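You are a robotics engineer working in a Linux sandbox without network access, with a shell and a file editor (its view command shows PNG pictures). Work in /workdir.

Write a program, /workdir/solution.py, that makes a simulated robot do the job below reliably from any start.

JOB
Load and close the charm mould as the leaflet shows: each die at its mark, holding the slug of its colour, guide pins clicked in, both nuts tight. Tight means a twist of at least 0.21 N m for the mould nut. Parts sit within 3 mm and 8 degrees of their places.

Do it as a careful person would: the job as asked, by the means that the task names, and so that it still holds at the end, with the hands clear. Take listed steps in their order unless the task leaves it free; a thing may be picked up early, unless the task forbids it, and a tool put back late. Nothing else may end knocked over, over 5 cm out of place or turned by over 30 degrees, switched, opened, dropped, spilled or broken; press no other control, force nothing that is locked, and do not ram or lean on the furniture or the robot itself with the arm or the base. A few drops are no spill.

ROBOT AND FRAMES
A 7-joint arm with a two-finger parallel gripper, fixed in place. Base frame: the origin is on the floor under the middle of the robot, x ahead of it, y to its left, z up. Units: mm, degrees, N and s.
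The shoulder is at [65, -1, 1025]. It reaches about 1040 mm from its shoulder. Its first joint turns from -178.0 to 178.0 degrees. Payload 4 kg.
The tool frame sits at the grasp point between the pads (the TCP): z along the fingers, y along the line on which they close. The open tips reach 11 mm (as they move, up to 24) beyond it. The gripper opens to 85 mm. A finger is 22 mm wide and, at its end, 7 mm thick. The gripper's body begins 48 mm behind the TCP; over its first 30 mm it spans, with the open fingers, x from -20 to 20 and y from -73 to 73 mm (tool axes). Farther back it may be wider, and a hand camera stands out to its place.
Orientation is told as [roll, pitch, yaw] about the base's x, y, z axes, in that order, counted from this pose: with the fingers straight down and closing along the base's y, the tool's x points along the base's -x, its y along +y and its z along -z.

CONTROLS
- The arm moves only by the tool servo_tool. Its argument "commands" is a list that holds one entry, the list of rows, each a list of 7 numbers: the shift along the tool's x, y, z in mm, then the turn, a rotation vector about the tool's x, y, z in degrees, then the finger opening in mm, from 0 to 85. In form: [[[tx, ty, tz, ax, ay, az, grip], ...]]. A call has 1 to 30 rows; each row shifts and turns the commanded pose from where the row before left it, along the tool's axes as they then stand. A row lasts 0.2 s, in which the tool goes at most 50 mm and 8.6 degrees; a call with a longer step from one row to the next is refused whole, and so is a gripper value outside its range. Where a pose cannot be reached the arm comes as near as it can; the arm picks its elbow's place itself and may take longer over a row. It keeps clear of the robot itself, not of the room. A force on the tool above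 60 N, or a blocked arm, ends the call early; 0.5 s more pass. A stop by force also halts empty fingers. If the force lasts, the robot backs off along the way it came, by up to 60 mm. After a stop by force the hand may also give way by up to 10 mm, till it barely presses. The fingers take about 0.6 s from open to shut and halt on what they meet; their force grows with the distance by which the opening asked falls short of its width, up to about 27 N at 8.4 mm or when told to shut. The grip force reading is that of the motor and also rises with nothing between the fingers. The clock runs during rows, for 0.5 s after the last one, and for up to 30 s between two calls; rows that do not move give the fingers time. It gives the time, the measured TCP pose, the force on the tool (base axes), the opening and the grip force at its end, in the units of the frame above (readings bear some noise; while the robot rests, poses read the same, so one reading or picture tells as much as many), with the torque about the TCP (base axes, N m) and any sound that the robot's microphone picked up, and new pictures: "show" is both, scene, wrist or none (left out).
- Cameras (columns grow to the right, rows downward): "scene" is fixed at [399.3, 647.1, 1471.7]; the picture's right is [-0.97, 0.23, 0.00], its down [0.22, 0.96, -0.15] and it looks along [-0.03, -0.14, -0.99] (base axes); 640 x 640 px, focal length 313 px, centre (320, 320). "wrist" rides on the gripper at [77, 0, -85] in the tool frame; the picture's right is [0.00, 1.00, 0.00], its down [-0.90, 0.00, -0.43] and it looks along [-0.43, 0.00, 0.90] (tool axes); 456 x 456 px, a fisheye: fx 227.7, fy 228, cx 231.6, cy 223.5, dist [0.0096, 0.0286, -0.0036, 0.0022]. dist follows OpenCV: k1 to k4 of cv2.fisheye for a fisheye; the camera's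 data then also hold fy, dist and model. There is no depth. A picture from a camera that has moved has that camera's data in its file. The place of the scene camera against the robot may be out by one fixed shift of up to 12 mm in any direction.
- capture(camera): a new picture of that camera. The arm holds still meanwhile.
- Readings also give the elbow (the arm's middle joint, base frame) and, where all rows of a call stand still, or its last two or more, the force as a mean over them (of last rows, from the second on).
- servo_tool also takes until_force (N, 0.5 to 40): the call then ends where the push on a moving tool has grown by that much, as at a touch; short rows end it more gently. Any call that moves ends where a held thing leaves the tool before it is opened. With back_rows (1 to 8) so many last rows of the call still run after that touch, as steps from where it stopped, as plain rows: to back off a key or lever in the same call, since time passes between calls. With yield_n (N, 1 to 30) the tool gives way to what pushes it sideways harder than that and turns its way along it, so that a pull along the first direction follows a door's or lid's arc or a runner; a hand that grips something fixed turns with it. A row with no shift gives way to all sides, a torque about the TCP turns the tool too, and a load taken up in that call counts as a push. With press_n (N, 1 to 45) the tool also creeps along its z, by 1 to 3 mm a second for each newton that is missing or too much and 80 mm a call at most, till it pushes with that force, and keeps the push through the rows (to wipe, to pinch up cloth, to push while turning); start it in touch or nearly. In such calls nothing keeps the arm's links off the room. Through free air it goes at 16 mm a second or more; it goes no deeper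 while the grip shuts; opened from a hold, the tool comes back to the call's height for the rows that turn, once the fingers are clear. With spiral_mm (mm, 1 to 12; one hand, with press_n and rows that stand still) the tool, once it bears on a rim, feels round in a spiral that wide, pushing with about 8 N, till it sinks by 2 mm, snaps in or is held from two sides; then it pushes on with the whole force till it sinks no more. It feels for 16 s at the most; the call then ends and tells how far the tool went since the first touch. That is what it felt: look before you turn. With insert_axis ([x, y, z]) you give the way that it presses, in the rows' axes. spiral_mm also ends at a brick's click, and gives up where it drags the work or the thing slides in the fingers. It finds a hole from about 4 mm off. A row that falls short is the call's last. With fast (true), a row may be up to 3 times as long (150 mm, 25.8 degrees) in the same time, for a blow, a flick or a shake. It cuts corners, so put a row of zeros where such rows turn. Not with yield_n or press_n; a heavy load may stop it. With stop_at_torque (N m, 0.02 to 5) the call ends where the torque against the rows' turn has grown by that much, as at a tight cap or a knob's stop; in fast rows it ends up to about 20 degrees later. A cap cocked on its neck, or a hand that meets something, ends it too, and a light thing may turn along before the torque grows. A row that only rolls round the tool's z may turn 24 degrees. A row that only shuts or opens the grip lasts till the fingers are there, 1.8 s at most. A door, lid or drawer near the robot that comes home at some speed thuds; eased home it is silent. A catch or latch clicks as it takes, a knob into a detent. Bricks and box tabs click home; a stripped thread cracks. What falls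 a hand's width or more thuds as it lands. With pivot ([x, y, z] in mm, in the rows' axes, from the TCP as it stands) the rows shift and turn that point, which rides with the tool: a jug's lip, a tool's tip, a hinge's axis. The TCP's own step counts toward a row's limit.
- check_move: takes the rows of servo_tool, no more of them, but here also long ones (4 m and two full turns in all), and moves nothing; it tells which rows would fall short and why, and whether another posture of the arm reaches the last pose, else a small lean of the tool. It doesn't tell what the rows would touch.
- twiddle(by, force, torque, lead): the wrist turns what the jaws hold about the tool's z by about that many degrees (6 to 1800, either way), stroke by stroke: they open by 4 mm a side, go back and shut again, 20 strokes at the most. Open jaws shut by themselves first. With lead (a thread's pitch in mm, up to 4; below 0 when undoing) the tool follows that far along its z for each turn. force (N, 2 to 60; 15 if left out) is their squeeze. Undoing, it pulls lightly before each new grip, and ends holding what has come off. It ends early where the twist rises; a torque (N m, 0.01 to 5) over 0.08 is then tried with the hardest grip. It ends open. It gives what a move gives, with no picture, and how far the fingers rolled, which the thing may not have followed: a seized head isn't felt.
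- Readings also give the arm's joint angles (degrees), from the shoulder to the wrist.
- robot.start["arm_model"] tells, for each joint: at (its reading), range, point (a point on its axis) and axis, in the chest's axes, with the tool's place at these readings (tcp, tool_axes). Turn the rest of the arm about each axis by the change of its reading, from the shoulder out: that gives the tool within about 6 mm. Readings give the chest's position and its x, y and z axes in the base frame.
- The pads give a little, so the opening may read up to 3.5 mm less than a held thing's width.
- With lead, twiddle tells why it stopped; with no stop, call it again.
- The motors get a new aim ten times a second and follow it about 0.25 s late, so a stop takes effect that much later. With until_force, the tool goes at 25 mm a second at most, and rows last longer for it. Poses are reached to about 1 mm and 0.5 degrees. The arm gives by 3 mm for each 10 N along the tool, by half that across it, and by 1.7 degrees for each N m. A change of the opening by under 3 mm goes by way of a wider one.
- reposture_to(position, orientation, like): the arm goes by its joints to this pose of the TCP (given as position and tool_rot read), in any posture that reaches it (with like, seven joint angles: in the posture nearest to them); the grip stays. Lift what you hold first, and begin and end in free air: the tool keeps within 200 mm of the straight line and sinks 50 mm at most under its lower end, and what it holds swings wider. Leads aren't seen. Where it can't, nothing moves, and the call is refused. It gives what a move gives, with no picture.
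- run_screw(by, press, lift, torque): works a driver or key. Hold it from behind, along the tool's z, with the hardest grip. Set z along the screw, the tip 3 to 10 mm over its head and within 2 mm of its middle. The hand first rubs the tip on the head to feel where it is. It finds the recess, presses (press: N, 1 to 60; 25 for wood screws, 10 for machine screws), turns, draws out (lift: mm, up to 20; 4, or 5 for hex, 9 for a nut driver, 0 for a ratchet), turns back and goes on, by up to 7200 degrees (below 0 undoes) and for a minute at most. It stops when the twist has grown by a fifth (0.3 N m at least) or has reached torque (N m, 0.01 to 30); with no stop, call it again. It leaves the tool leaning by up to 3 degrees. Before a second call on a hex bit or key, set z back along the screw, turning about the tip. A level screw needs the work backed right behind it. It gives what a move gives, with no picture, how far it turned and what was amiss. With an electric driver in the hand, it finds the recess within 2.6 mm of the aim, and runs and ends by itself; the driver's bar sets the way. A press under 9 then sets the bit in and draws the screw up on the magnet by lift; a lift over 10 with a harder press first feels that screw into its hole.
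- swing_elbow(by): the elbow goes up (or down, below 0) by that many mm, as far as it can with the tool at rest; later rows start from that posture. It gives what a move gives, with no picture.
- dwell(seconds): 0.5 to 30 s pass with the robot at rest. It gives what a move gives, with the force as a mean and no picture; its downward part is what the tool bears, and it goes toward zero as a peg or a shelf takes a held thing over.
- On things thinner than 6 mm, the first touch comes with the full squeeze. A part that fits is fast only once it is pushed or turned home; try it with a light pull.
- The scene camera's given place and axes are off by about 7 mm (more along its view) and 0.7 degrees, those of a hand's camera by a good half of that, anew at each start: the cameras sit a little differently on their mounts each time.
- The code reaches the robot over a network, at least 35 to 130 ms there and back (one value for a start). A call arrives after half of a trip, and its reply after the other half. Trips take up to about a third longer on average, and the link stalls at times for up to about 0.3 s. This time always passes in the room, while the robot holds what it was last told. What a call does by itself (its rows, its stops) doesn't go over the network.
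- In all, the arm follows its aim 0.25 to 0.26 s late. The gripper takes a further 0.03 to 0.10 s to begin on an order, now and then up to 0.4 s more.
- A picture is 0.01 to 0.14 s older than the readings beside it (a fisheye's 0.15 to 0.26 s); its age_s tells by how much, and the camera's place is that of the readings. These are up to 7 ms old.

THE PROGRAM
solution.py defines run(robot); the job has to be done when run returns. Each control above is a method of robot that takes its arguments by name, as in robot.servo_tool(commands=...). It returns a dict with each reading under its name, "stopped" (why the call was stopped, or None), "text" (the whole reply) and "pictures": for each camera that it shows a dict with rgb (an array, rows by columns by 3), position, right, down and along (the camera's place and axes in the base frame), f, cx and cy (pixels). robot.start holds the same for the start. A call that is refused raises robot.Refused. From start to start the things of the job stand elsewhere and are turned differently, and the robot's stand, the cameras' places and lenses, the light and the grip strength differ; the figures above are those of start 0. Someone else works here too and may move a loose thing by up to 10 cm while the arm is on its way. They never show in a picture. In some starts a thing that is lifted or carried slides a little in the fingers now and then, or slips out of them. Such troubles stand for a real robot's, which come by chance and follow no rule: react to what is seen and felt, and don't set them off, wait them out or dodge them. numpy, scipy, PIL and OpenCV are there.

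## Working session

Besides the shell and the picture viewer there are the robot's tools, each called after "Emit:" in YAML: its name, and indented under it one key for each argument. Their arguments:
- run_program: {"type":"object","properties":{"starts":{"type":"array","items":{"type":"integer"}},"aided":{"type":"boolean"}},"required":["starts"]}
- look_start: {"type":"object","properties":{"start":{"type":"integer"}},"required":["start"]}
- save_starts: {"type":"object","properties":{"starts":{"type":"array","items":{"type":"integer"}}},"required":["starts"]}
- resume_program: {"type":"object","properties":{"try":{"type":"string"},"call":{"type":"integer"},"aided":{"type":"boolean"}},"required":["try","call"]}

Start 0 reads:
clock: 0.0
position: [143.0, 442.2, 1039.7]
tool_rot: [0.0, 0.0, 0.0]
contact_force: [0.8, 0.1, -0.4]
ft_torque: [-0.01, 0.01, 0.01]
grip_width: 85.4
finger_force: 0.1
joint angles: [79.2, 20.0, 0.0, 83.1, 0.0, 76.9, 100.8]
elbow: [91.4, 139.5, 1421.0]
chest position: [-0.0, -0.0, 1024.8]
chest axes: [[1.0, 0.0004, 0.0], [-0.0004, 1.0, 0.0], [0.0, 0.0, 1.0]]
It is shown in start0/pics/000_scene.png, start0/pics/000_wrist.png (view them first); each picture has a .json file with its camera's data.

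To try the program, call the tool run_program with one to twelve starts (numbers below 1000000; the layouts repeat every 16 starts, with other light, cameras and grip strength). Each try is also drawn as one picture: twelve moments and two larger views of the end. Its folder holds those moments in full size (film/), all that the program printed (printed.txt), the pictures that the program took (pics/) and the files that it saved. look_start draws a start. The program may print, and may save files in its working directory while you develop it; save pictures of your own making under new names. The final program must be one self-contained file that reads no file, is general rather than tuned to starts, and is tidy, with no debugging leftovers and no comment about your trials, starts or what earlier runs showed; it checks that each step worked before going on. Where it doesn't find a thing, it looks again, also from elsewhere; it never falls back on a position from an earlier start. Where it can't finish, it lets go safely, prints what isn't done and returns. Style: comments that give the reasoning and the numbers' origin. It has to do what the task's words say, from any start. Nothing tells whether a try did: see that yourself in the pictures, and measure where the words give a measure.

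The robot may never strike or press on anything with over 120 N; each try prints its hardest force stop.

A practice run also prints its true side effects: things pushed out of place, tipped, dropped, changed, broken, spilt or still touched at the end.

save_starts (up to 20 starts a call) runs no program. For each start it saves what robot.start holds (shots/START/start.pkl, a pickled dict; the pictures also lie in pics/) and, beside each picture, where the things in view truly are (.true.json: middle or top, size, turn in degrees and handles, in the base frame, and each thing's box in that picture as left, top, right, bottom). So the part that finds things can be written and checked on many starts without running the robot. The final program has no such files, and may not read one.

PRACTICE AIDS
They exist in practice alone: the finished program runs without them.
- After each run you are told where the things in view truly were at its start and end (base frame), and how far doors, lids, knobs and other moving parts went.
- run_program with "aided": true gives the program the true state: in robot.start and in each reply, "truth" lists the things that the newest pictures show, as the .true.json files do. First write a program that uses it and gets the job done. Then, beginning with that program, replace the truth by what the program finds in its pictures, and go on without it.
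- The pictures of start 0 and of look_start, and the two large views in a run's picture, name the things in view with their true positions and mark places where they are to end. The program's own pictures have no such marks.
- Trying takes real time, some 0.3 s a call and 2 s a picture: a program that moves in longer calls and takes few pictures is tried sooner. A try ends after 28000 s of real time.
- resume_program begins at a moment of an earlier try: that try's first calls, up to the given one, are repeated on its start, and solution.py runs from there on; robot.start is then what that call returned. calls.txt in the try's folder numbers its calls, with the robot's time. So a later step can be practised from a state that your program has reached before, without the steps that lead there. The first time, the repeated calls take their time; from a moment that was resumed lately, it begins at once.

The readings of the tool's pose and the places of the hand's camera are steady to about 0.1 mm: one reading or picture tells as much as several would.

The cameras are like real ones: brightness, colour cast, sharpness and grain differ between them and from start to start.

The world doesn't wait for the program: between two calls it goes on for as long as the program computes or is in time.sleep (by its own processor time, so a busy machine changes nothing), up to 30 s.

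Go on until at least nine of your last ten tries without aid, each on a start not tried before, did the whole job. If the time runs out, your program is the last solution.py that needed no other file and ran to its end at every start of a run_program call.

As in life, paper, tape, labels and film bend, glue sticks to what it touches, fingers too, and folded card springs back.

```bash
cd /workdir; ls -laR . | head -50; cat start0/pics/*.json; nproc; free -g; python3 -c "import cv2, scipy, numpy; print(cv2.__version__, scipy.__version__, numpy.__version__)"
```

```text
.:
total 16
drwxr-xr-x  4 agent agent 4096 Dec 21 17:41 .
drwxr-xr-x 22 root  root  4096 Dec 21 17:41 ..
drwxr-xr-x  2 agent agent 4096 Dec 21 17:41 pics
drwxr-xr-x  3 agent agent 4096 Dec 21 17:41 start0

./pics:
total 8
drwxr-xr-x 2 agent agent 4096 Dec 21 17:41 .
drwxr-xr-x 4 agent agent 4096 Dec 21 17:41 ..

./start0:
total 12
drwxr-xr-x 3 agent agent 4096 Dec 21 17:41 .
drwxr-xr-x 4 agent agent 4096 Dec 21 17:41 ..
drwxr-xr-x 2 agent agent 4096 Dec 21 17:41 pics

./start0/pics:
total 888
drwxr-xr-x 2 agent agent   4096 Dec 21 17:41 .
drwxr-xr-x 3 agent agent   4096 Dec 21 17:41 ..
-rw-r--r-- 1 agent agent    195 Jan  1  1970 000_scene.json
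-rw-r--r-- 1 agent agent 616470 Jan  1  1970 000_scene.png
-rw-r--r-- 1 agent agent    266 Jan  1  1970 000_wrist.json
-rw-r--r-- 1 agent agent 274216 Jan  1  1970 000_wrist.png
{"position": [399.3, 647.1, 1471.7], "right": [-0.9739, 0.2268, 0.0], "down": [0.2244, 0.9635, -0.1458], "along": [-0.0331, -0.142, -0.9893], "f": 313.1, "cx": 320.0, "cy": 320.0, "age_s": 0.047}{"position": [67.4, 442.3, 1123.9], "right": [-0.0012, 1.0, -0.0006], "down": [0.9024, 0.0014, 0.4309], "along": [0.4309, 0.0, -0.9024], "f": 227.7, "cx": 231.6, "cy": 223.5, "fy": 228.0, "dist": [0.0096, 0.0286, -0.0036, 0.0022], "model": "fisheye", "age_s": 0.195}2
               total        used        free      shared  buff/cache   available
Mem:               3           0           3           0           0           3
Swap:              0           0           0
4.12.0 1.16.1 2.3.5
```

View /workdir/start0/pics/000_scene.png

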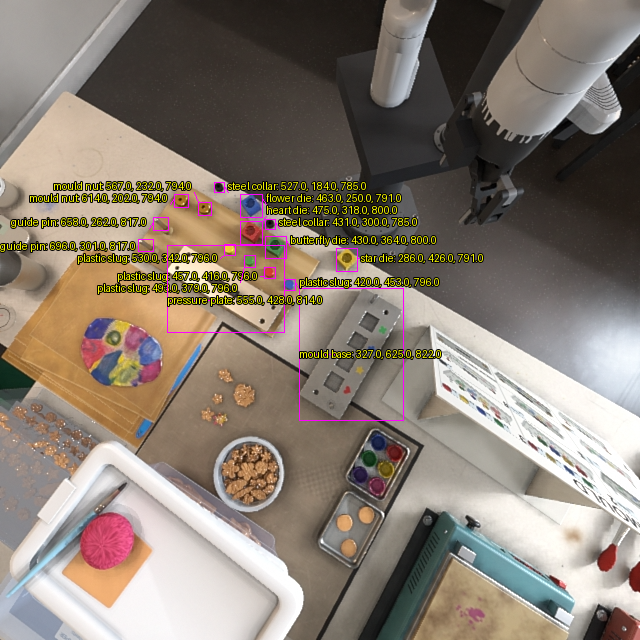

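View /workdir/start0/pics/000_wrist.png

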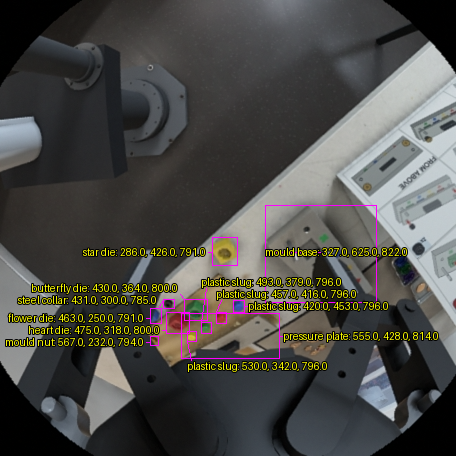

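Emit:
save_starts:
  starts: [0,1,2,3,4,5,6,7,8,9,10,11,12,13,14,15]

```text
shots/0: start.pkl, pics/000_scene.true.json, pics/000_wrist.true.json
shots/1: start.pkl, pics/000_scene.true.json, pics/000_wrist.true.json
shots/2: start.pkl, pics/000_scene.true.json, pics/000_wrist.true.json
shots/3: start.pkl, pics/000_scene.true.json, pics/000_wrist.true.json
shots/4: start.pkl, pics/000_scene.true.json, pics/000_wrist.true.json
shots/5: start.pkl, pics/000_scene.true.json, pics/000_wrist.true.json
shots/6: start.pkl, pics/000_scene.true.json, pics/000_wrist.true.json
shots/7: start.pkl, pics/000_scene.true.json, pics/000_wrist.true.json
shots/8: start.pkl, pics/000_scene.true.json, pics/000_wrist.true.json
shots/9: start.pkl, pics/000_scene.true.json, pics/000_wrist.true.json
shots/10: start.pkl, pics/000_scene.true.json, pics/000_wrist.true.json
shots/11: start.pkl, pics/000_scene.true.json, pics/000_wrist.true.json
shots/12: start.pkl, pics/000_scene.true.json, pics/000_wrist.true.json
shots/13: start.pkl, pics/000_scene.true.json, pics/000_wrist.true.json
shots/14: start.pkl, pics/000_scene.true.json, pics/000_wrist.true.json
shots/15: start.pkl, pics/000_scene.true.json, pics/000_wrist.true.json
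```

```bash
cd /workdir; ls -R shots | head -30; cat shots/0/pics/*scene*.true.json
```

```text
shots:
0
1
10
11
12
13
14
15
2
3
4
5
6
7
8
9

shots/0:
pics
start.pkl

shots/0/pics:
000_scene.json
000_scene.png
000_scene.true.json
000_wrist.json
000_wrist.png
000_wrist.true.json

{"time_s": 0.0, "things": [{"name": "mould base", "centre": [327.0, 625.0, 822.0], "size": [260.0, 96.0, 84.0], "yaw": -135.0, "tilt": 0, "foot_top_z": [780.0, 865.0], "box": [299, 288, 403, 420]}, {"name": "heart die", "centre": [475.0, 318.0, 800.0], "size": [32.0, 32.0, 23.0], "yaw": -45.0, "tilt": 0, "foot_top_z": [789.0, 812.0], "box": [240, 221, 262, 244]}, {"name": "plastic slug", "centre": [457.0, 416.0, 796.0], "size": [21.0, 20.0, 15.0], "yaw": -45.0, "tilt": 0, "foot_top_z": [789.0, 804.0], "box": [264, 267, 275, 278]}, {"name": "star die", "centre": [286.0, 426.0, 791.0], "size": [32.0, 32.0, 23.0], "yaw": 119.0, "tilt": 0, "foot_top_z": [780.0, 803.0], "box": [336, 248, 357, 271]}, {"name": "plastic slug", "centre": [530.0, 342.0, 796.0], "size": [21.0, 20.0, 15.0], "yaw": -45.0, "tilt": 0, "foot_top_z": [789.0, 804.0], "box": [224, 244, 235, 255]}, {"name": "flower die", "centre": [463.0, 250.0, 791.0], "size": [32.0, 32.0, 23.0], "yaw": -157.0, "tilt": 0, "foot_top_z": [780.0, 803.0], "box": [240, 194, 262, 217]}, {"name": "plastic slug", "centre": [420.0, 453.0, 796.0], "size": [21.0, 20.0, 15.0], "yaw": -45.0, "tilt": 0, "foot_top_z": [789.0, 804.0], "box": [284, 279, 295, 290]}, {"name": "butterfly die", "centre": [430.0, 364.0, 800.0], "size": [32.0, 32.0, 23.0], "yaw": -45.0, "tilt": 0, "foot_top_z": [789.0, 812.0], "box": [265, 236, 286, 258]}, {"name": "plastic slug", "centre": [493.0, 379.0, 796.0], "size": [21.0, 20.0, 15.0], "yaw": -45.0, "tilt": 0, "foot_top_z": [789.0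, 804.0], "box": [244, 255, 255, 267]}, {"name": "pressure plate", "centre": [555.0, 428.0, 814.0], "size": [256.0, 68.0, 30.0], "yaw": -45.0, "tilt": 0, "foot_top_z": [799.0, 829.0], "box": [167, 245, 284, 332]}, {"name": "steel collar", "centre": [431.0, 300.0, 785.0], "size": [20.0, 20.0, 10.0], "yaw": 178.0, "tilt": 0, "foot_top_z": [780.0, 790.0], "box": [265, 219, 275, 229]}, {"name": "steel collar", "centre": [527.0, 184.0, 785.0], "size": [20.0, 20.0, 10.0], "yaw": 125.0, "tilt": 0, "foot_top_z": [780.0, 790.0], "box": [214, 182, 224, 192]}, {"name": "guide pin", "centre": [696.0, 301.0, 817.0], "size": [10.0, 10.0, 56.0], "yaw": -45.0, "tilt": 0, "foot_top_z": [789.0, 845.0], "box": [138, 239, 153, 251]}, {"name": "mould nut", "centre": [567.0, 232.0, 794.0], "size": [28.0, 28.0, 11.0], "yaw": -45.0, "tilt": 0, "foot_top_z": [789.0, 800.0], "box": [198, 202, 211, 215]}, {"name": "guide pin", "centre": [658.0, 262.0, 817.0], "size": [10.0, 10.0, 56.0], "yaw": -45.0, "tilt": 0, "foot_top_z": [789.0, 845.0], "box": [153, 217, 168, 230]}, {"name": "mould nut", "centre": [614.0, 202.0, 794.0], "size": [28.0, 28.0, 11.0], "yaw": -104.0, "tilt": 0, "foot_top_z": [789.0, 800.0], "box": [174, 194, 188, 207]}]}
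```

```bash
cd /workdir; cat > util_show.py <<'E'
import pickle, json, numpy as np, cv2
for s in range(16):
    d=pickle.load(open(f'shots/{s}/start.pkl','rb'))
    if s==0:
        for k,v in d.items():
            if k!='pictures': print(k,v)
    t=json.load(open(f'shots/{s}/pics/000_scene.true.json'))
    print('---',s,d['position'],d['tool_rot'],d['pictures']['scene']['position'],d['pictures']['scene']['along'],d['pictures']['scene']['f'], d['chest position'] if 'chest position' in d else '')
    for x in t['things']: print('   ',x['name'],x['centre'],x['size'],x['yaw'],x['tilt'],x['foot_top_z'])
ims=[cv2.imread(f'shots/{s}/pics/000_scene.png') for s in range(16)]
for k in range(4):
    cv2.imwrite(f'pics/m{k}.png',np.vstack([np.hstack(ims[4*k:4*k+2]),np.hstack(ims[4*k+2:4*k+4])]))
E
python3 util_show.py | head -150
```

```text
stopped None
text clock: 0.0
position: [143.0, 442.2, 1039.7]
tool_rot: [0.0, 0.0, 0.0]
contact_force: [0.8, 0.1, -0.4]
ft_torque: [-0.01, 0.01, 0.01]
grip_width: 85.4
finger_force: 0.1
joint angles: [79.2, 20.0, 0.0, 83.1, 0.0, 76.9, 100.8]
elbow: [91.4, 139.5, 1421.0]
chest position: [-0.0, -0.0, 1024.8]
chest axes: [[1.0, 0.0004, 0.0], [-0.0004, 1.0, 0.0], [0.0, 0.0, 1.0]]
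clock 0.0
position [143.0, 442.2, 1039.7]
tool_rot [0.0, 0.0, 0.0]
contact_force [0.8, 0.1, -0.4]
ft_torque [-0.01, 0.01, 0.01]
grip_width 85.4
finger_force 0.1
joint angles [79.2, 20.0, 0.0, 83.1, 0.0, 76.9, 100.8]
elbow [91.4, 139.5, 1421.0]
chest position [-0.0, -0.0, 1024.8]
chest axes [[1.0, 0.0004, 0.0], [-0.0004, 1.0, 0.0], [0.0, 0.0, 1.0]]
arm_model {'at': [79.17, 19.96, -0.02, 83.1, 0.01, 76.95, 100.83], 'range': [[-175.0, 175.0], [-126.0, 126.0], [-175.0, 175.0], [2.0, 145.0], [-175.0, 175.0], [-117.0, 117.0], [-175.0, 175.0]], 'point': [[60.0, 0.0, -128.4], [65.3, -1.0, 0.0], [85.0, 68.3, 197.7], [92.2, 140.0, 395.5], [124.0, 340.7, 348.4], [143.2, 442.1, 324.5], [143.0, 442.1, 157.0]], 'axis': [[0.0, 0.0, 1.0], [-0.9822, 0.1878, 0.0], [-0.0641, -0.3352, -0.94], [-0.9823, 0.1875, 0.0001], [-0.1826, -0.9569, 0.2258], [-0.9823, 0.1874, 0.0], [0.0, 0.0, 1.0]], 'slides': [False, False, False, False, False, False, False], 'tcp': [143.0, 442.1, 15.0], 'tool_axes': [[-1.0, -0.0004, 0.0], [-0.0004, 1.0, 0.0], [0.0, 0.0, -1.0]]}
--- 0 [143.0, 442.2, 1039.7] [0.0, 0.0, 0.0] [ 399.3  647.1 1471.7] [-0.0331 -0.142  -0.9893] 313.1 [-0.0, -0.0, 1024.8]
    mould base [327.0, 625.0, 822.0] [260.0, 96.0, 84.0] -135.0 0 [780.0, 865.0]
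    heart die [475.0, 318.0, 800.0] [32.0, 32.0, 23.0] -45.0 0 [789.0, 812.0]
    plastic slug [457.0, 416.0, 796.0] [21.0, 20.0, 15.0] -45.0 0 [789.0, 804.0]
    star die [286.0, 426.0, 791.0] [32.0, 32.0, 23.0] 119.0 0 [780.0, 803.0]
    plastic slug [530.0, 342.0, 796.0] [21.0, 20.0, 15.0] -45.0 0 [789.0, 804.0]
    flower die [463.0, 250.0, 791.0] [32.0, 32.0, 23.0] -157.0 0 [780.0, 803.0]
    plastic slug [420.0, 453.0, 796.0] [21.0, 20.0, 15.0] -45.0 0 [789.0, 804.0]
    butterfly die [430.0, 364.0, 800.0] [32.0, 32.0, 23.0] -45.0 0 [789.0, 812.0]
    plastic slug [493.0, 379.0, 796.0] [21.0, 20.0, 15.0] -45.0 0 [789.0, 804.0]
    pressure plate [555.0, 428.0, 814.0] [256.0, 68.0, 30.0] -45.0 0 [799.0, 829.0]
    steel collar [431.0, 300.0, 785.0] [20.0, 20.0, 10.0] 178.0 0 [780.0, 790.0]
    steel collar [527.0, 184.0, 785.0] [20.0, 20.0, 10.0] 125.0 0 [780.0, 790.0]
    guide pin [696.0, 301.0, 817.0] [10.0, 10.0, 56.0] -45.0 0 [789.0, 845.0]
    mould nut [567.0, 232.0, 794.0] [28.0, 28.0, 11.0] -45.0 0 [789.0, 800.0]
    guide pin [658.0, 262.0, 817.0] [10.0, 10.0, 56.0] -45.0 0 [789.0, 845.0]
    mould nut [614.0, 202.0, 794.0] [28.0, 28.0, 11.0] -104.0 0 [789.0, 800.0]
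--- 1 [-13.6, 375.9, 1119.5] [0.1, 0.0, 0.1] [  58.9  494.  1474.5] [ 0.4388 -0.302  -0.8463] 289.5 [-0.1, -0.1, 1024.7]
    mould base [285.0, 592.0, 822.0] [260.0, 96.0, 84.0] 39.0 0 [780.0, 865.0]
    heart die [320.0, 252.0, 791.0] [32.0, 32.0, 23.0] -171.0 0 [780.0, 803.0]
    plastic slug [351.0, 381.0, 796.0] [21.0, 20.0, 15.0] -45.0 0 [789.0, 804.0]
    star die [249.0, 350.0, 797.0] [32.0, 32.0, 23.0] 42.0 25 [779.0, 814.0]
    plastic slug [438.0, 296.0, 796.0] [21.0, 20.0, 15.0] 70.0 0 [789.0, 804.0]
    flower die [414.0, 238.0, 800.0] [32.0, 32.0, 23.0] -45.0 0 [789.0, 812.0]
    plastic slug [305.0, 441.0, 796.0] [21.0, 20.0, 15.0] 72.0 0 [789.0, 804.0]
    butterfly die [317.0, 332.0, 800.0] [32.0, 32.0, 23.0] 56.0 0 [789.0, 812.0]
    plastic slug [387.0, 344.0, 796.0] [21.0, 20.0, 15.0] -45.0 0 [789.0, 804.0]
    pressure plate [449.0, 393.0, 814.0] [256.0, 68.0, 30.0] -45.0 0 [799.0, 829.0]
    steel collar [114.0, 500.0, 785.0] [20.0, 20.0, 10.0] -122.0 0 [780.0, 790.0]
    steel collar [543.0, 259.0, 794.0] [20.0, 20.0, 10.0] 130.0 0 [789.0, 799.0]
    guide pin [590.0, 265.0, 817.0] [10.0, 10.0, 56.0] -45.0 0 [789.0, 845.0]
    mould nut [462.0, 209.0, 794.0] [28.0, 28.0, 11.0] 43.0 0 [789.0, 800.0]
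    guide pin [551.0, 226.0, 817.0] [10.0, 10.0, 56.0] -45.0 0 [789.0, 845.0]
    mould nut [449.0, 144.0, 785.0] [28.0, 28.0, 11.0] -113.0 0 [780.0, 791.0]
--- 2 [251.5, 391.8, 1051.7] [0.0, 0.0, 0.0] [ 404.2 -630.8 1486.9] [ 0.2086  0.9497 -0.2335] 302.6 [-0.1, 0.0, 1024.8]
    mould base [205.0, 693.0, 822.0] [260.0, 96.0, 84.0] -136.0 0 [780.0, 863.0]
    heart die [440.0, 354.0, 800.0] [32.0, 32.0, 23.0] -45.0 0 [789.0, 812.0]
    plastic slug [415.0, 466.0, 796.0] [21.0, 20.0, 15.0] 139.0 0 [789.0, 804.0]
    star die [337.0, 452.0, 800.0] [32.0, 32.0, 23.0] -57.0 0 [789.0, 812.0]
    plastic slug [496.0, 366.0, 796.0] [21.0, 20.0, 15.0] -94.0 0 [789.0, 804.0]
    flower die [455.0, 252.0, 791.0] [32.0, 32.0, 23.0] 35.0 0 [780.0, 803.0]
    plastic slug [385.0, 488.0, 796.0] [21.0, 20.0, 15.0] -45.0 0 [789.0, 804.0]
    butterfly die [383.0, 421.0, 800.0] [32.0, 32.0, 23.0] 141.0 0 [789.0, 812.0]
    plastic slug [458.0, 414.0, 796.0] [21.0, 20.0, 15.0] -45.0 0 [789.0, 804.0]
    pressure plate [520.0, 463.0, 814.0] [256.0, 68.0, 30.0] -45.0 0 [799.0, 829.0]
    steel collar [360.0, 333.0, 785.0] [20.0, 20.0, 10.0] -162.0 0 [780.0, 790.0]
    steel collar [523.0, 206.0, 785.0] [20.0, 20.0, 10.0] -16.0 0 [780.0, 790.0]
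    guide pin [661.0, 336.0, 817.0] [10.0, 10.0, 56.0] -45.0 0 [789.0, 845.0]
    mould nut [523.0, 289.0, 794.0] [28.0, 28.0, 11.0] 0.0 0 [789.0, 800.0]
    guide pin [622.0, 297.0, 817.0] [10.0, 10.0, 56.0] -45.0 0 [789.0, 845.0]
    mould nut [597.0, 243.0, 794.0] [28.0, 28.0, 11.0] 155.0 0 [789.0, 800.0]
--- 3 [455.9, 58.9, 1068.5] [0.0, 0.0, 0.0] [ 222.5 -481.2 1323.9] [ 0.1245  0.9353 -0.3313] 294.8 [0.1, 0.1, 1024.8]
    mould base [246.0, 616.0, 822.0] [260.0, 96.0, 84.0] -16.0 0 [780.0, 863.0]
    heart die [435.0, 329.0, 800.0] [32.0, 32.0, 23.0] -46.0 0 [789.0, 812.0]
    plastic slug [421.0, 451.0, 796.0] [21.0, 20.0, 15.0] -45.0 0 [789.0, 804.0]
    star die [349.0, 444.0, 800.0] [32.0, 32.0, 23.0] -45.0 0 [789.0, 812.0]
    plastic slug [495.0, 378.0, 796.0] [21.0, 20.0, 15.0] -45.0 0 [789.0, 804.0]
    flower die [485.0, 308.0, 800.0] [32.0, 32.0, 23.0] -45.0 0 [789.0, 812.0]
    plastic slug [384.0, 488.0, 796.0] [21.0, 20.0, 15.0] -45.0 0 [789.0, 804.0]
    butterfly die [394.0, 399.0, 800.0] [32.0, 32.0, 23.0] -45.0 0 [789.0, 812.0]
    plastic slug [458.0, 415.0, 796.0] [21.0, 20.0, 15.0] -45.0 0 [789.0, 804.0]
    pressure plate [520.0, 463.0, 814.0] [256.0, 68.0, 30.0] -45.0 0 [799.0, 829.0]
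    steel collar [335.0, 379.0, 785.0] [20.0, 20.0, 10.0] -122.0 0 [780.0, 790.0]
    steel collar [381.0, 346.0, 785.0] [20.0, 20.0, 10.0] -121.0 0 [780.0, 790.0]
    guide pin [661.0, 336.0, 817.0] [10.0, 10.0, 56.0] -45.0 0 [789.0, 845.0]
    mould nut [462.0, 247.0, 785.0] [28.0, 28.0, 11.0] -64.0 0 [780.0, 791.0]
    guide pin [622.0, 297.0, 817.0] [10.0, 10.0, 56.0] -45.0 0 [789.0, 845.0]
    mould nut [515.0, 194.0, 785.0] [28.0, 28.0, 11.0] -89.0 0 [780.0, 791.0]
--- 4 [141.4, 348.6, 1123.1] [0.0, 0.0, 0.0] [ 396.4  641.4 1473.8] [-0.1771 -0.4276 -0.8864] 291.8 [0.1, 0.0, 1024.7]
    mould base [143.0, 578.0, 822.0] [260.0, 96.0, 84.0] -62.0 0 [780.0, 863.0]
    heart die [298.0, 283.0, 800.0] [32.0, 32.0, 23.0] -45.0 0 [789.0, 812.0]
    plastic slug [280.0, 381.0, 796.0] [21.0, 20.0, 15.0] -45.0 0 [789.0, 804.0]
    star die [154.0, 339.0, 791.0] [32.0, 32.0, 23.0] -154.0 0 [780.0, 803.0]
    plastic slug [353.0, 307.0, 796.0] [21.0, 20.0, 15.0] -45.0 0 [789.0, 804.0]
    flower die [344.0, 238.0, 800.0] [32.0, 32.0, 23.0] -45.0 0 [789.0, 812.0]
    plastic slug [252.0, 427.0, 796.0] [21.0, 20.0, 15.0] 164.0 0 [789.0, 804.0]
    butterfly die [210.0, 295.0, 791.0] [32.0, 32.0, 23.0] -17.0 0 [780.0, 803.0]
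    plastic slug [317.0, 344.0, 796.0] [21.0, 20.0, 15.0] -45.0 0 [789.0, 804.0]
    pressure plate [378.0, 393.0, 814.0] [256.0, 68.0, 30.0] -45.0 0 [799.0, 829.0]
    steel collar [417.0, 265.0, 794.0] [20.0, 20.0, 10.0] 172.0 0 [789.0, 799.0]
    steel collar [454.0, 202.0, 794.0] [20.0, 20.0, 10.0] -85.0 0 [789.0, 799.0]
    guide pin [520.0, 265.0, 817.0] [10.0, 10.0, 56.0] -45.0 0 [789.0, 845.0]
    mould nut [297.0, 182.0, 785.0] [28.0, 28.0, 11.0] 18.0 0 [780.0, 791.0]
    guide pin [481.0, 226.0, 817.0] [10.0, 10.0, 56.0] -45.0 0 [789.0, 845.0]
    mould nut [421.0, 164.0, 794.0] [28.0, 28.0, 11.0] 31.0 0 [789.0, 800.0]
--- 5 [56.4, 371.6, 1079.1] [0.0, 0.0, 0.0] [ 392.1  644.9 1473.9] [-0.3943 -0.2547 -0.883 ] 289.1 [-0.1, -0.1, 1024.9]
    mould base [127.0, 692.0, 822.0] [260.0, 96.0, 84.0] -141.0 0 [780.0, 863.0]
    heart die [334.0, 389.0, 800.0] [32.0, 32.0, 23.0] -45.0 0 [789.0, 812.0]
    plastic slug [315.0, 487.0, 796.0] [21.0, 20.0, 15.0] -45.0 0 [789.0, 804.0]
    star die [205.0, 462.0, 797.0] [32.0, 32.0, 23.0] 61.0 19 [780.0, 814.0]
    plastic slug [399.0, 386.0, 796.0] [21.0, 20.0, 15.0] 138.0 0 [789.0, 804.0]
    flower die [379.0, 344.0, 800.0] [32.0, 32.0, 23.0] -45.0 0 [789.0, 812.0]
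    plastic slug [290.0, 526.0, 796.0] [21.0, 20.0, 15.0] 146.0 0 [789.0, 804.0]
    butterfly die [267.0, 431.0, 800.0] [32.0, 32.0, 23.0] 36.0 0 [789.0, 812.0]
    plastic slug [373.0, 448.0, 796.0] [21.0, 20.0, 15.0] 96.0 0 [789.0, 804.0]
    pressure plate [413.0, 499.0, 814.0] [256.0, 68.0, 30.0] -45.0 0 [799.0, 829.0]
    steel collar [283.0, 356.0, 785.0] [20.0, 20.0, 10.0] 106.0 0 [780.0, 790.0]
    steel collar [325.0, 306.0, 785.0] [20.0, 20.0, 10.0] 40.0 0 [780.0, 790.0]
    guide pin [555.0, 371.0, 817.0] [10.0, 10.0, 56.0] -45.0 0 [789.0, 845.0]
    mould nut [426.0, 303.0, 794.0] [28.0, 28.0, 11.0] -45.0 0 [789.0, 800.0]
    guide pin [516.0, 333.0, 817.0] [10.0, 10.0, 56.0] -45.0 0 [789.0, 845.0]
    mould nut [467.0, 262.0, 794.0] [28.0, 28.0, 11.0] -45.0 0 [789.0, 800.0]
--- 6 [82.5, 367.0, 1080.6] [0.0, 0.0, 0.0] [ 400.2 -485.4 1476.7] [ 0.0116  0.7224 -0.6913] 271.6 [0.1, 0.2, 1024.9]
    mould base [286.0, 619.0, 822.0] [260.0, 96.0, 84.0] 11.0 0 [780.0, 865.0]
    heart die [358.0, 280.0, 791.0] [32.0, 32.0, 23.0] -26.0 0 [780.0, 803.0]
    plastic slug [386.0, 416.0, 796.0] [21.0, 20.0, 15.0] -45.0 0 [789.0, 804.0]
    star die [314.0, 409.0, 800.0] [32.0, 32.0, 23.0] -45.0 0 [789.0, 812.0]
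    plastic slug [459.0, 342.0, 796.0] [21.0, 20.0, 15.0] -45.0 0 [789.0, 804.0]
    flower die [421.0, 236.0, 796.0] [32.0, 32.0, 23.0] -24.0 19 [780.0, 812.0]
    plastic slug [331.0, 454.0, 796.0] [21.0, 20.0, 15.0] 47.0 0 [789.0, 804.0]
    butterfly die [305.0, 340.0, 791.0] [32.0, 32.0, 23.0] 47.0 0 [780.0, 803.0]
    plastic slug [423.0, 379.0, 796.0] [21.0, 20.0, 15.0] -45.0 0 [789.0, 804.0]
    pressure plate [484.0, 428.0, 814.0] [256.0, 68.0, 30.0] -45.0 0 [799.0, 829.0]
    steel collar [575.0, 294.0, 794.0] [20.0, 20.0, 10.0] 40.0 0 [789.0, 799.0]
    steel collar [634.0, 353.0, 789.0] [20.0, 20.0, 10.0] 124.0 90 [776.0, 802.0]
    mould nut [496.0, 232.0, 794.0] [28.0, 28.0, 11.0] -45.0 0 [789.0, 800.0]
    guide pin [587.0, 262.0, 817.0] [10.0, 10.0, 56.0] -45.0 0 [789.0, 845.0]
    mould nut [484.0, 158.0, 785.0] [28.0, 28.0, 11.0] -175.0 0 [780.0, 791.0]
--- 7 [300.2, 348.3, 1058.5] [0.0, 0.0, 0.1] [ 400.8  500.9 1471.5] [ 0.0357  0.0417 -0.9985] 247.9 [0.1, -0.0, 1024.7]
    mould base [224.0, 672.0, 822.0] [260.0, 96.0, 84.0] -131.0 0 [780.0, 865.0]
    heart die [347.0, 320.0, 797.0] [32.0, 32.0, 23.0] -105.0 17 [780.0, 814.0]
    plastic slug [351.0, 451.0, 796.0] [21.0, 20.0, 15.0] -45.0 0 [789.0, 804.0]
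    star die [224.0, 458.0, 796.0] [32.0, 32.0, 23.0] -57.0 23 [780.0, 813.0]
    plastic slug [424.0, 378.0, 796.0] [21.0, 20.0, 15.0] -45.0 0 [789.0, 804.0]
    flower die [414.0, 308.0, 800.0] [32.0, 32.0, 23.0] -45.0 0 [789.0, 812.0]
    plastic slug [299.0, 496.0, 796.0] [21.0, 20.0, 15.0] -59.0 0 [789.0, 804.0]
```

View /workdir/pics/m0.png

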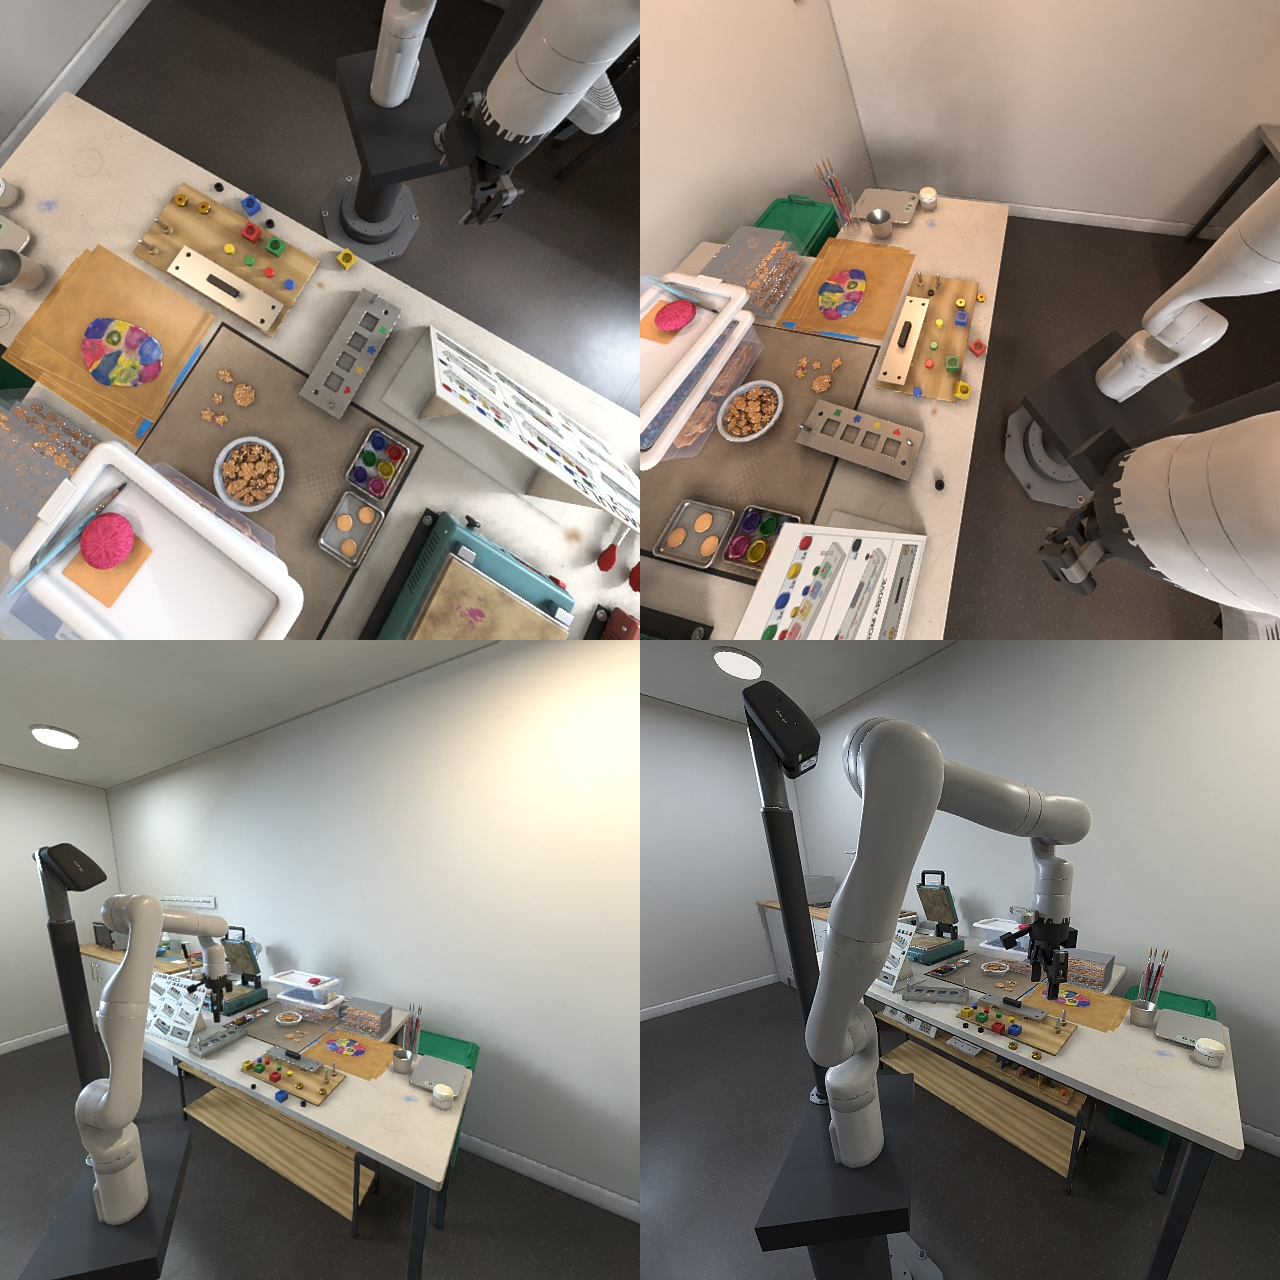

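```bash
cd /workdir; cat > util_show2.py <<'E'
import pickle, json, numpy as np, cv2
for s in range(7,16):
    d=pickle.load(open(f'shots/{s}/start.pkl','rb'))
    t=json.load(open(f'shots/{s}/pics/000_scene.true.json'))
    print('---',s,d['position'],d['pictures']['scene']['position'],d['arm_model']['point'][1], d['joint angles'])
    print('; '.join(f"{x['name'].replace('plastic ','').replace('steel ','').replace('mould ','')} {[int(v) for v in x['centre']]} {int(x['yaw'])}"+(f" TILT {x['tilt']}" if x['tilt'] else '') for x in t['things']))
E
python3 util_show2.py
```

```text
--- 7 [300.2, 348.3, 1058.5] [ 400.8  500.9 1471.5] [64.4, -3.1, 0.0] [54.5, 15.9, -1.0, 85.5, 0.3, 78.7, 124.5]
base [224, 672, 822] -131; heart die [347, 320, 797] -105 TILT 17; slug [351, 451, 796] -45; star die [224, 458, 796] -57 TILT 23; slug [424, 378, 796] -45; flower die [414, 308, 800] -45; slug [299, 496, 796] -59; butterfly die [298, 369, 797] 128 TILT 24; slug [387, 415, 796] -45; pressure plate [449, 463, 814] -45; collar [636, 354, 785] -149 TILT 1; collar [390, 246, 785] -159; guide pin [590, 336, 817] -45; nut [461, 267, 794] -45; guide pin [551, 297, 817] -45; nut [443, 214, 785] -166
--- 8 [76.7, 368.1, 1135.1] [ 401.7 -484.9 1478.4] [65.4, -0.3, 0.0] [87.2, 7.4, 0.1, 82.1, 0.0, 90.4, 92.9]
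base [237, 516, 822] 44; heart die [447, 190, 800] 144; slug [410, 318, 796] 116; star die [368, 298, 800] 33; slug [492, 226, 796] 101; flower die [467, 127, 797] 68 TILT 23; slug [385, 346, 796] -45; butterfly die [380, 182, 791] -46; slug [458, 273, 796] -45; pressure plate [520, 322, 814] -45; collar [283, 308, 785] -103; collar [499, 93, 785] 126; guide pin [661, 194, 817] -45; nut [532, 126, 794] -45; guide pin [622, 156, 817] -45; nut [542, 60, 791] -24 TILT 25
--- 9 [483.6, 247.7, 1078.3] [  59.6  500.2 1473.9] [61.6, -5.1, 0.0] [17.2, 26.6, -22.4, 67.9, 9.9, 87.2, 142.2]
base [284, 680, 822] -157; heart die [380, 366, 798] -9 TILT 22; slug [399, 494, 796] 89; star die [290, 482, 800] 66; slug [459, 413, 796] -45; flower die [400, 306, 791] 44; slug [349, 523, 796] -45; butterfly die [359, 434, 800] -45; slug [419, 425, 796] -151; pressure plate [484, 499, 814] -45; collar [444, 273, 785] -134; collar [464, 231, 785] 37; guide pin [626, 371, 817] -45; nut [496, 303, 794] -45; guide pin [587, 333, 817] -45; nut [537, 262, 794] -45
--- 10 [268.4, 384.7, 1078.9] [ 396.8 -633.  1481.3] [64.8, -2.4, 0.0] [62.9, 17.3, 2.2, 79.7, -0.7, 83.0, 119.3]
base [169, 569, 822] 29; heart die [445, 213, 800] 173; slug [386, 345, 796] -45; star die [298, 279, 791] -165; slug [460, 272, 796] -45; flower die [464, 107, 791] 158; slug [349, 382, 796] -45; butterfly die [362, 240, 798] 68 TILT 22; slug [423, 308, 796] -45; pressure plate [484, 357, 814] -45; collar [280, 418, 785] 101; collar [650, 270, 785] 26 TILT 1; guide pin [626, 230, 817] -45; nut [496, 161, 794] -45; nut [537, 120, 794] -45; parts board [474, 283, 791] -45
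--- 11 [86.7, 436.4, 1103.5] [ 394.   639.3 1315.7] [65.4, -0.2, 0.0] [88.3, 16.9, 2.9, 75.6, -0.8, 87.4, 94.5]
base [162, 503, 822] -157; heart die [297, 219, 796] 113 TILT 19; slug [315, 345, 796] -45; star die [189, 315, 791] 2; slug [389, 272, 796] -45; flower die [379, 202, 800] -45; slug [279, 382, 796] -45; butterfly die [261, 255, 796] 158 TILT 19; slug [352, 308, 796] -45; pressure plate [414, 357, 814] -45; collar [401, 127, 785] -138; collar [567, 278, 785] -142 TILT 1; guide pin [555, 230, 817] -45; nut [426, 161, 794] -45; guide pin [516, 191, 817] -45; nut [485, 148, 794] 140
--- 12 [117.4, 357.4, 1111.2] [ 222.3  640.  1473.4] [65.3, -0.9, 0.0] [80.6, 6.6, -0.1, 87.4, 0.0, 86.0, 99.3]
base [320, 569, 822] 30; heart die [472, 215, 796] 136 TILT 24; slug [469, 340, 796] 177; star die [397, 339, 800] -44; slug [544, 276, 796] -44; flower die [522, 187, 800] 126; slug [431, 384, 796] -44; butterfly die [442, 281, 800] -10; slug [519, 315, 796] 66; pressure plate [567, 362, 814] -44; collar [316, 384, 785] -4; collar [368, 413, 785] -36; guide pin [711, 238, 817] -44; nut [550, 95, 785] -158; guide pin [673, 198, 817] -44; nut [625, 126, 794] -44
--- 13 [91.1, 418.3, 1077.2] [ 401.7 -632.9 1321.2] [65.3, -0.6, 0.0] [83.5, 15.0, -2.8, 83.2, 0.7, 81.8, 93.7]
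base [268, 649, 822] -134; heart die [369, 283, 800] -45; slug [351, 380, 796] -45; star die [208, 375, 791] -86; slug [414, 301, 796] -114; flower die [431, 241, 800] -30; slug [314, 417, 796] -45; butterfly die [336, 337, 800] 55; slug [387, 344, 796] -45; pressure plate [449, 392, 814] -45; collar [306, 551, 785] -4; collar [620, 297, 785] -98 TILT 1; guide pin [590, 265, 817] -45; nut [461, 197, 794] -45; guide pin [552, 226, 817] -45; nut [439, 124, 785] 129
--- 14 [229.2, 398.6, 1033.4] [ 395.6 -632.7 1322.3] [64.9, -2.2, 0.0] [66.4, 18.0, -0.5, 87.2, 0.2, 74.9, 113.1]
base [236, 504, 822] -100; heart die [454, 233, 800] -120; slug [398, 348, 796] -44; star die [314, 360, 800] 121; slug [473, 276, 796] -44; flower die [412, 176, 791] -134; slug [361, 384, 796] -44; butterfly die [356, 219, 791] 159; slug [436, 312, 796] -44; pressure plate [496, 362, 814] -44; collar [545, 207, 794] 100; collar [585, 154, 794] -119; guide pin [640, 238, 817] -44; nut [512, 166, 794] -44; guide pin [602, 198, 817] -44; nut [470, 112, 785] 124
--- 15 [214.0, 309.1, 1127.0] [ 395.1 -631.1 1486.7] [64.8, -2.5, 0.0] [62.7, 4.3, -0.7, 87.1, 0.0, 88.6, 116.6]
base [243, 579, 822] -131; heart die [369, 283, 800] -45; slug [371, 385, 796] -60; star die [229, 399, 791] -44; slug [424, 307, 796] -45; flower die [414, 238, 800] -45; slug [314, 417, 796] -45; butterfly die [310, 312, 800] -132; slug [387, 344, 796] -45; pressure plate [449, 392, 814] -45; collar [461, 270, 794] -45; collar [552, 279, 794] 127; guide pin [590, 265, 817] -45; nut [398, 162, 785] 39; guide pin [552, 226, 817] -45; nut [454, 112, 785] -115
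```

View /workdir/pics/m1.png

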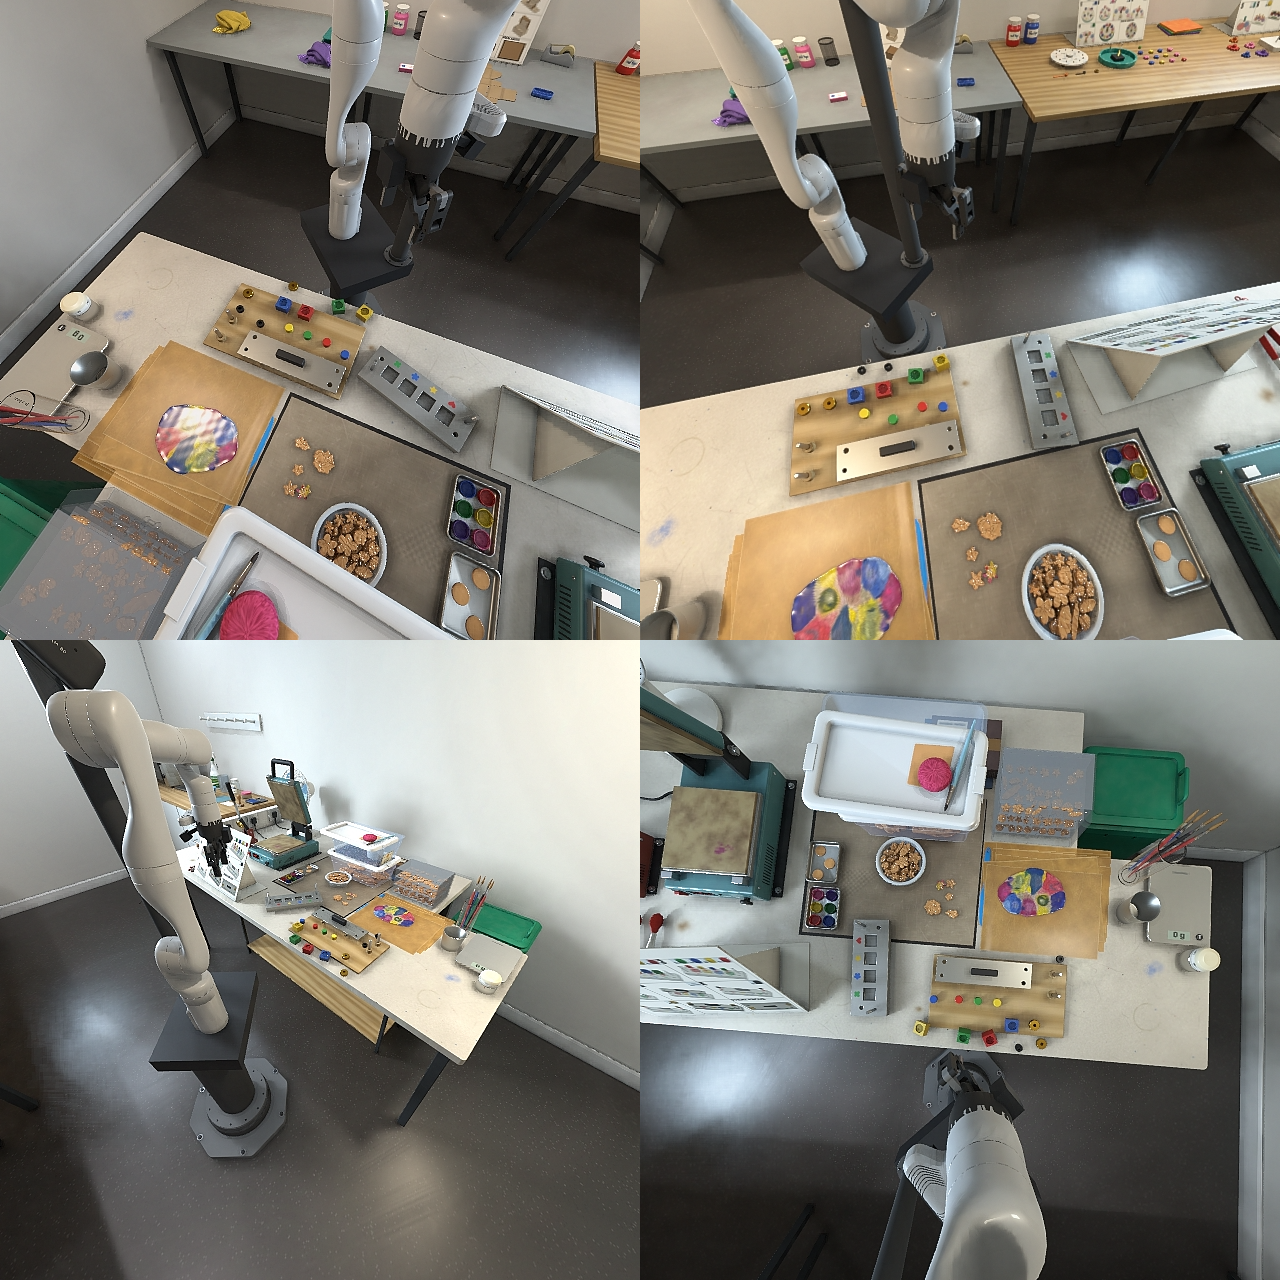

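Emit:
look_start:
  start: 6

```text
clock: 0.0
position: [82.5, 367.0, 1080.6]
tool_rot: [0.0, 0.0, 0.0]
contact_force: [0.2, 0.6, 0.2]
ft_torque: [-0.02, -0.03, -0.02]
grip_width: 85.3
finger_force: 0.1
joint angles: [85.7, 7.9, -0.6, 91.5, 0.1, 80.6, 93.7]
elbow: [69.6, 57.0, 1443.2]
chest position: [0.1, 0.2, 1024.9]
chest axes: [[1.0, 0.0004, 0.0], [-0.0004, 1.0, 0.0], [0.0, 0.0, 1.0]]
pictures: runs/002_start6/pics/000_scene.png, runs/002_start6/pics/000_wrist.png
```

```bash
mkdir -p /workdir/dev; cd /workdir/dev; cat > xlib.py <<'E'
import numpy as np, cv2, pickle, json
from scipy.spatial.transform import Rotation as Rot
R0=np.diag([-1.,1.,-1.])
def rot(rpy): return Rot.from_euler('xyz',rpy,degrees=True).as_matrix()@R0
def down(yaw,pitch=0,roll=0): return rot([roll,pitch,yaw])
class Arm:
    def __init__(s,robot):
        s.r=robot; s.last=robot.start; s.grip=min(85.,robot.start['grip_width']); s.n=0
    @property
    def p(s): return np.array(s.last['position'],float)
    @property
    def R(s): return rot(s.last['tool_rot'])
    def rows(s,p,R,p0,R0_,grip,step=45,astep=8):
        rv=Rot.from_matrix(R0_.T@R).as_rotvec()
        n=int(max(1,np.ceil(np.linalg.norm(p-p0)/step),np.ceil(np.degrees(np.linalg.norm(rv))/astep)))
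        out=[];Rc=R0_
        for i in range(n):
            out.append([*(Rc.T@(p-p0)/n),*np.degrees(rv/n),grip])
            Rc=Rc@Rot.from_rotvec(rv/n).as_matrix()
        return [[float(v) for v in r] for r in out]
    def servo(s,rows,**k):
        s.last=s.r.servo_tool(commands=[rows],**k); return s.last
    def go(s,p,R=None,grip=None,step=45,astep=8,still=0,**k):
        if R is None: R=s.R
        if grip is not None: s.grip=grip
        rows=s.rows(np.array(p,float),R,s.p,s.R,s.grip,step,astep)+[[0,0,0,0,0,0,s.grip]]*still
        while len(rows)>30:
            s.servo(rows[:30]); rows=rows[30:]
        return s.servo(rows,**k)
    def setgrip(s,g,**k):
        s.grip=g; return s.servo([[0,0,0,0,0,0,g]],**k)
    def cap(s,cam='wrist',name=None):
        r=s.r.capture(camera=cam)
        if name: pickle.dump(r,open(name+'.pkl','wb'))
        return r['pictures'][cam]
    def say(s,tag=''):
        l=s.last
        print(tag,l['clock'],l['position'],l['tool_rot'],'F',l['contact_force'],'T',l['ft_torque'],'w',l['grip_width'],l['finger_force'],'stop',l['stopped'],{k:v for k,v in l.items() if k not in('clock','position','tool_rot','contact_force','ft_torque','grip_width','finger_force','stopped','text','pictures','joint angles','elbow','chest position','chest axes','truth','arm_model')})
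CAM=np.array([77.,0,-85])
def campose(c,yaw,pitch=25.5):
    R=down(yaw,pitch); return np.array(c,float)-R@CAM,R
E
cat > x1.py <<'E'
def run(robot):
    a=Arm(robot)
    print(robot.start.keys())
    for c,yaw,pitch in [([-30,560,1130],62,-30),([0,640,1060],62,-35),([-50,680,1030],62,-40),([60,640,1030],62,-40)]:
        p,R=campose(c,yaw,pitch)
        a.go(p,R); a.say(); print(p)
        r=robot.capture(camera='wrist'); print(r['text']); print(r.keys())
    robot.capture(camera='scene')
    a.go([100,500,1100],down(45))
    for c,yaw,pitch in [([327,625,1080],45,25),([327,625,980],45,25),([480,350,1080],45,25),([450,340,960],45,25),([620,250,980],45,25)]:
        p,R=campose(c,yaw,pitch)
        a.go(p,R); a.say(); print(p); a.cap()
E
cat xlib.py x1.py > ../solution.py
```

```text
(no output)
```

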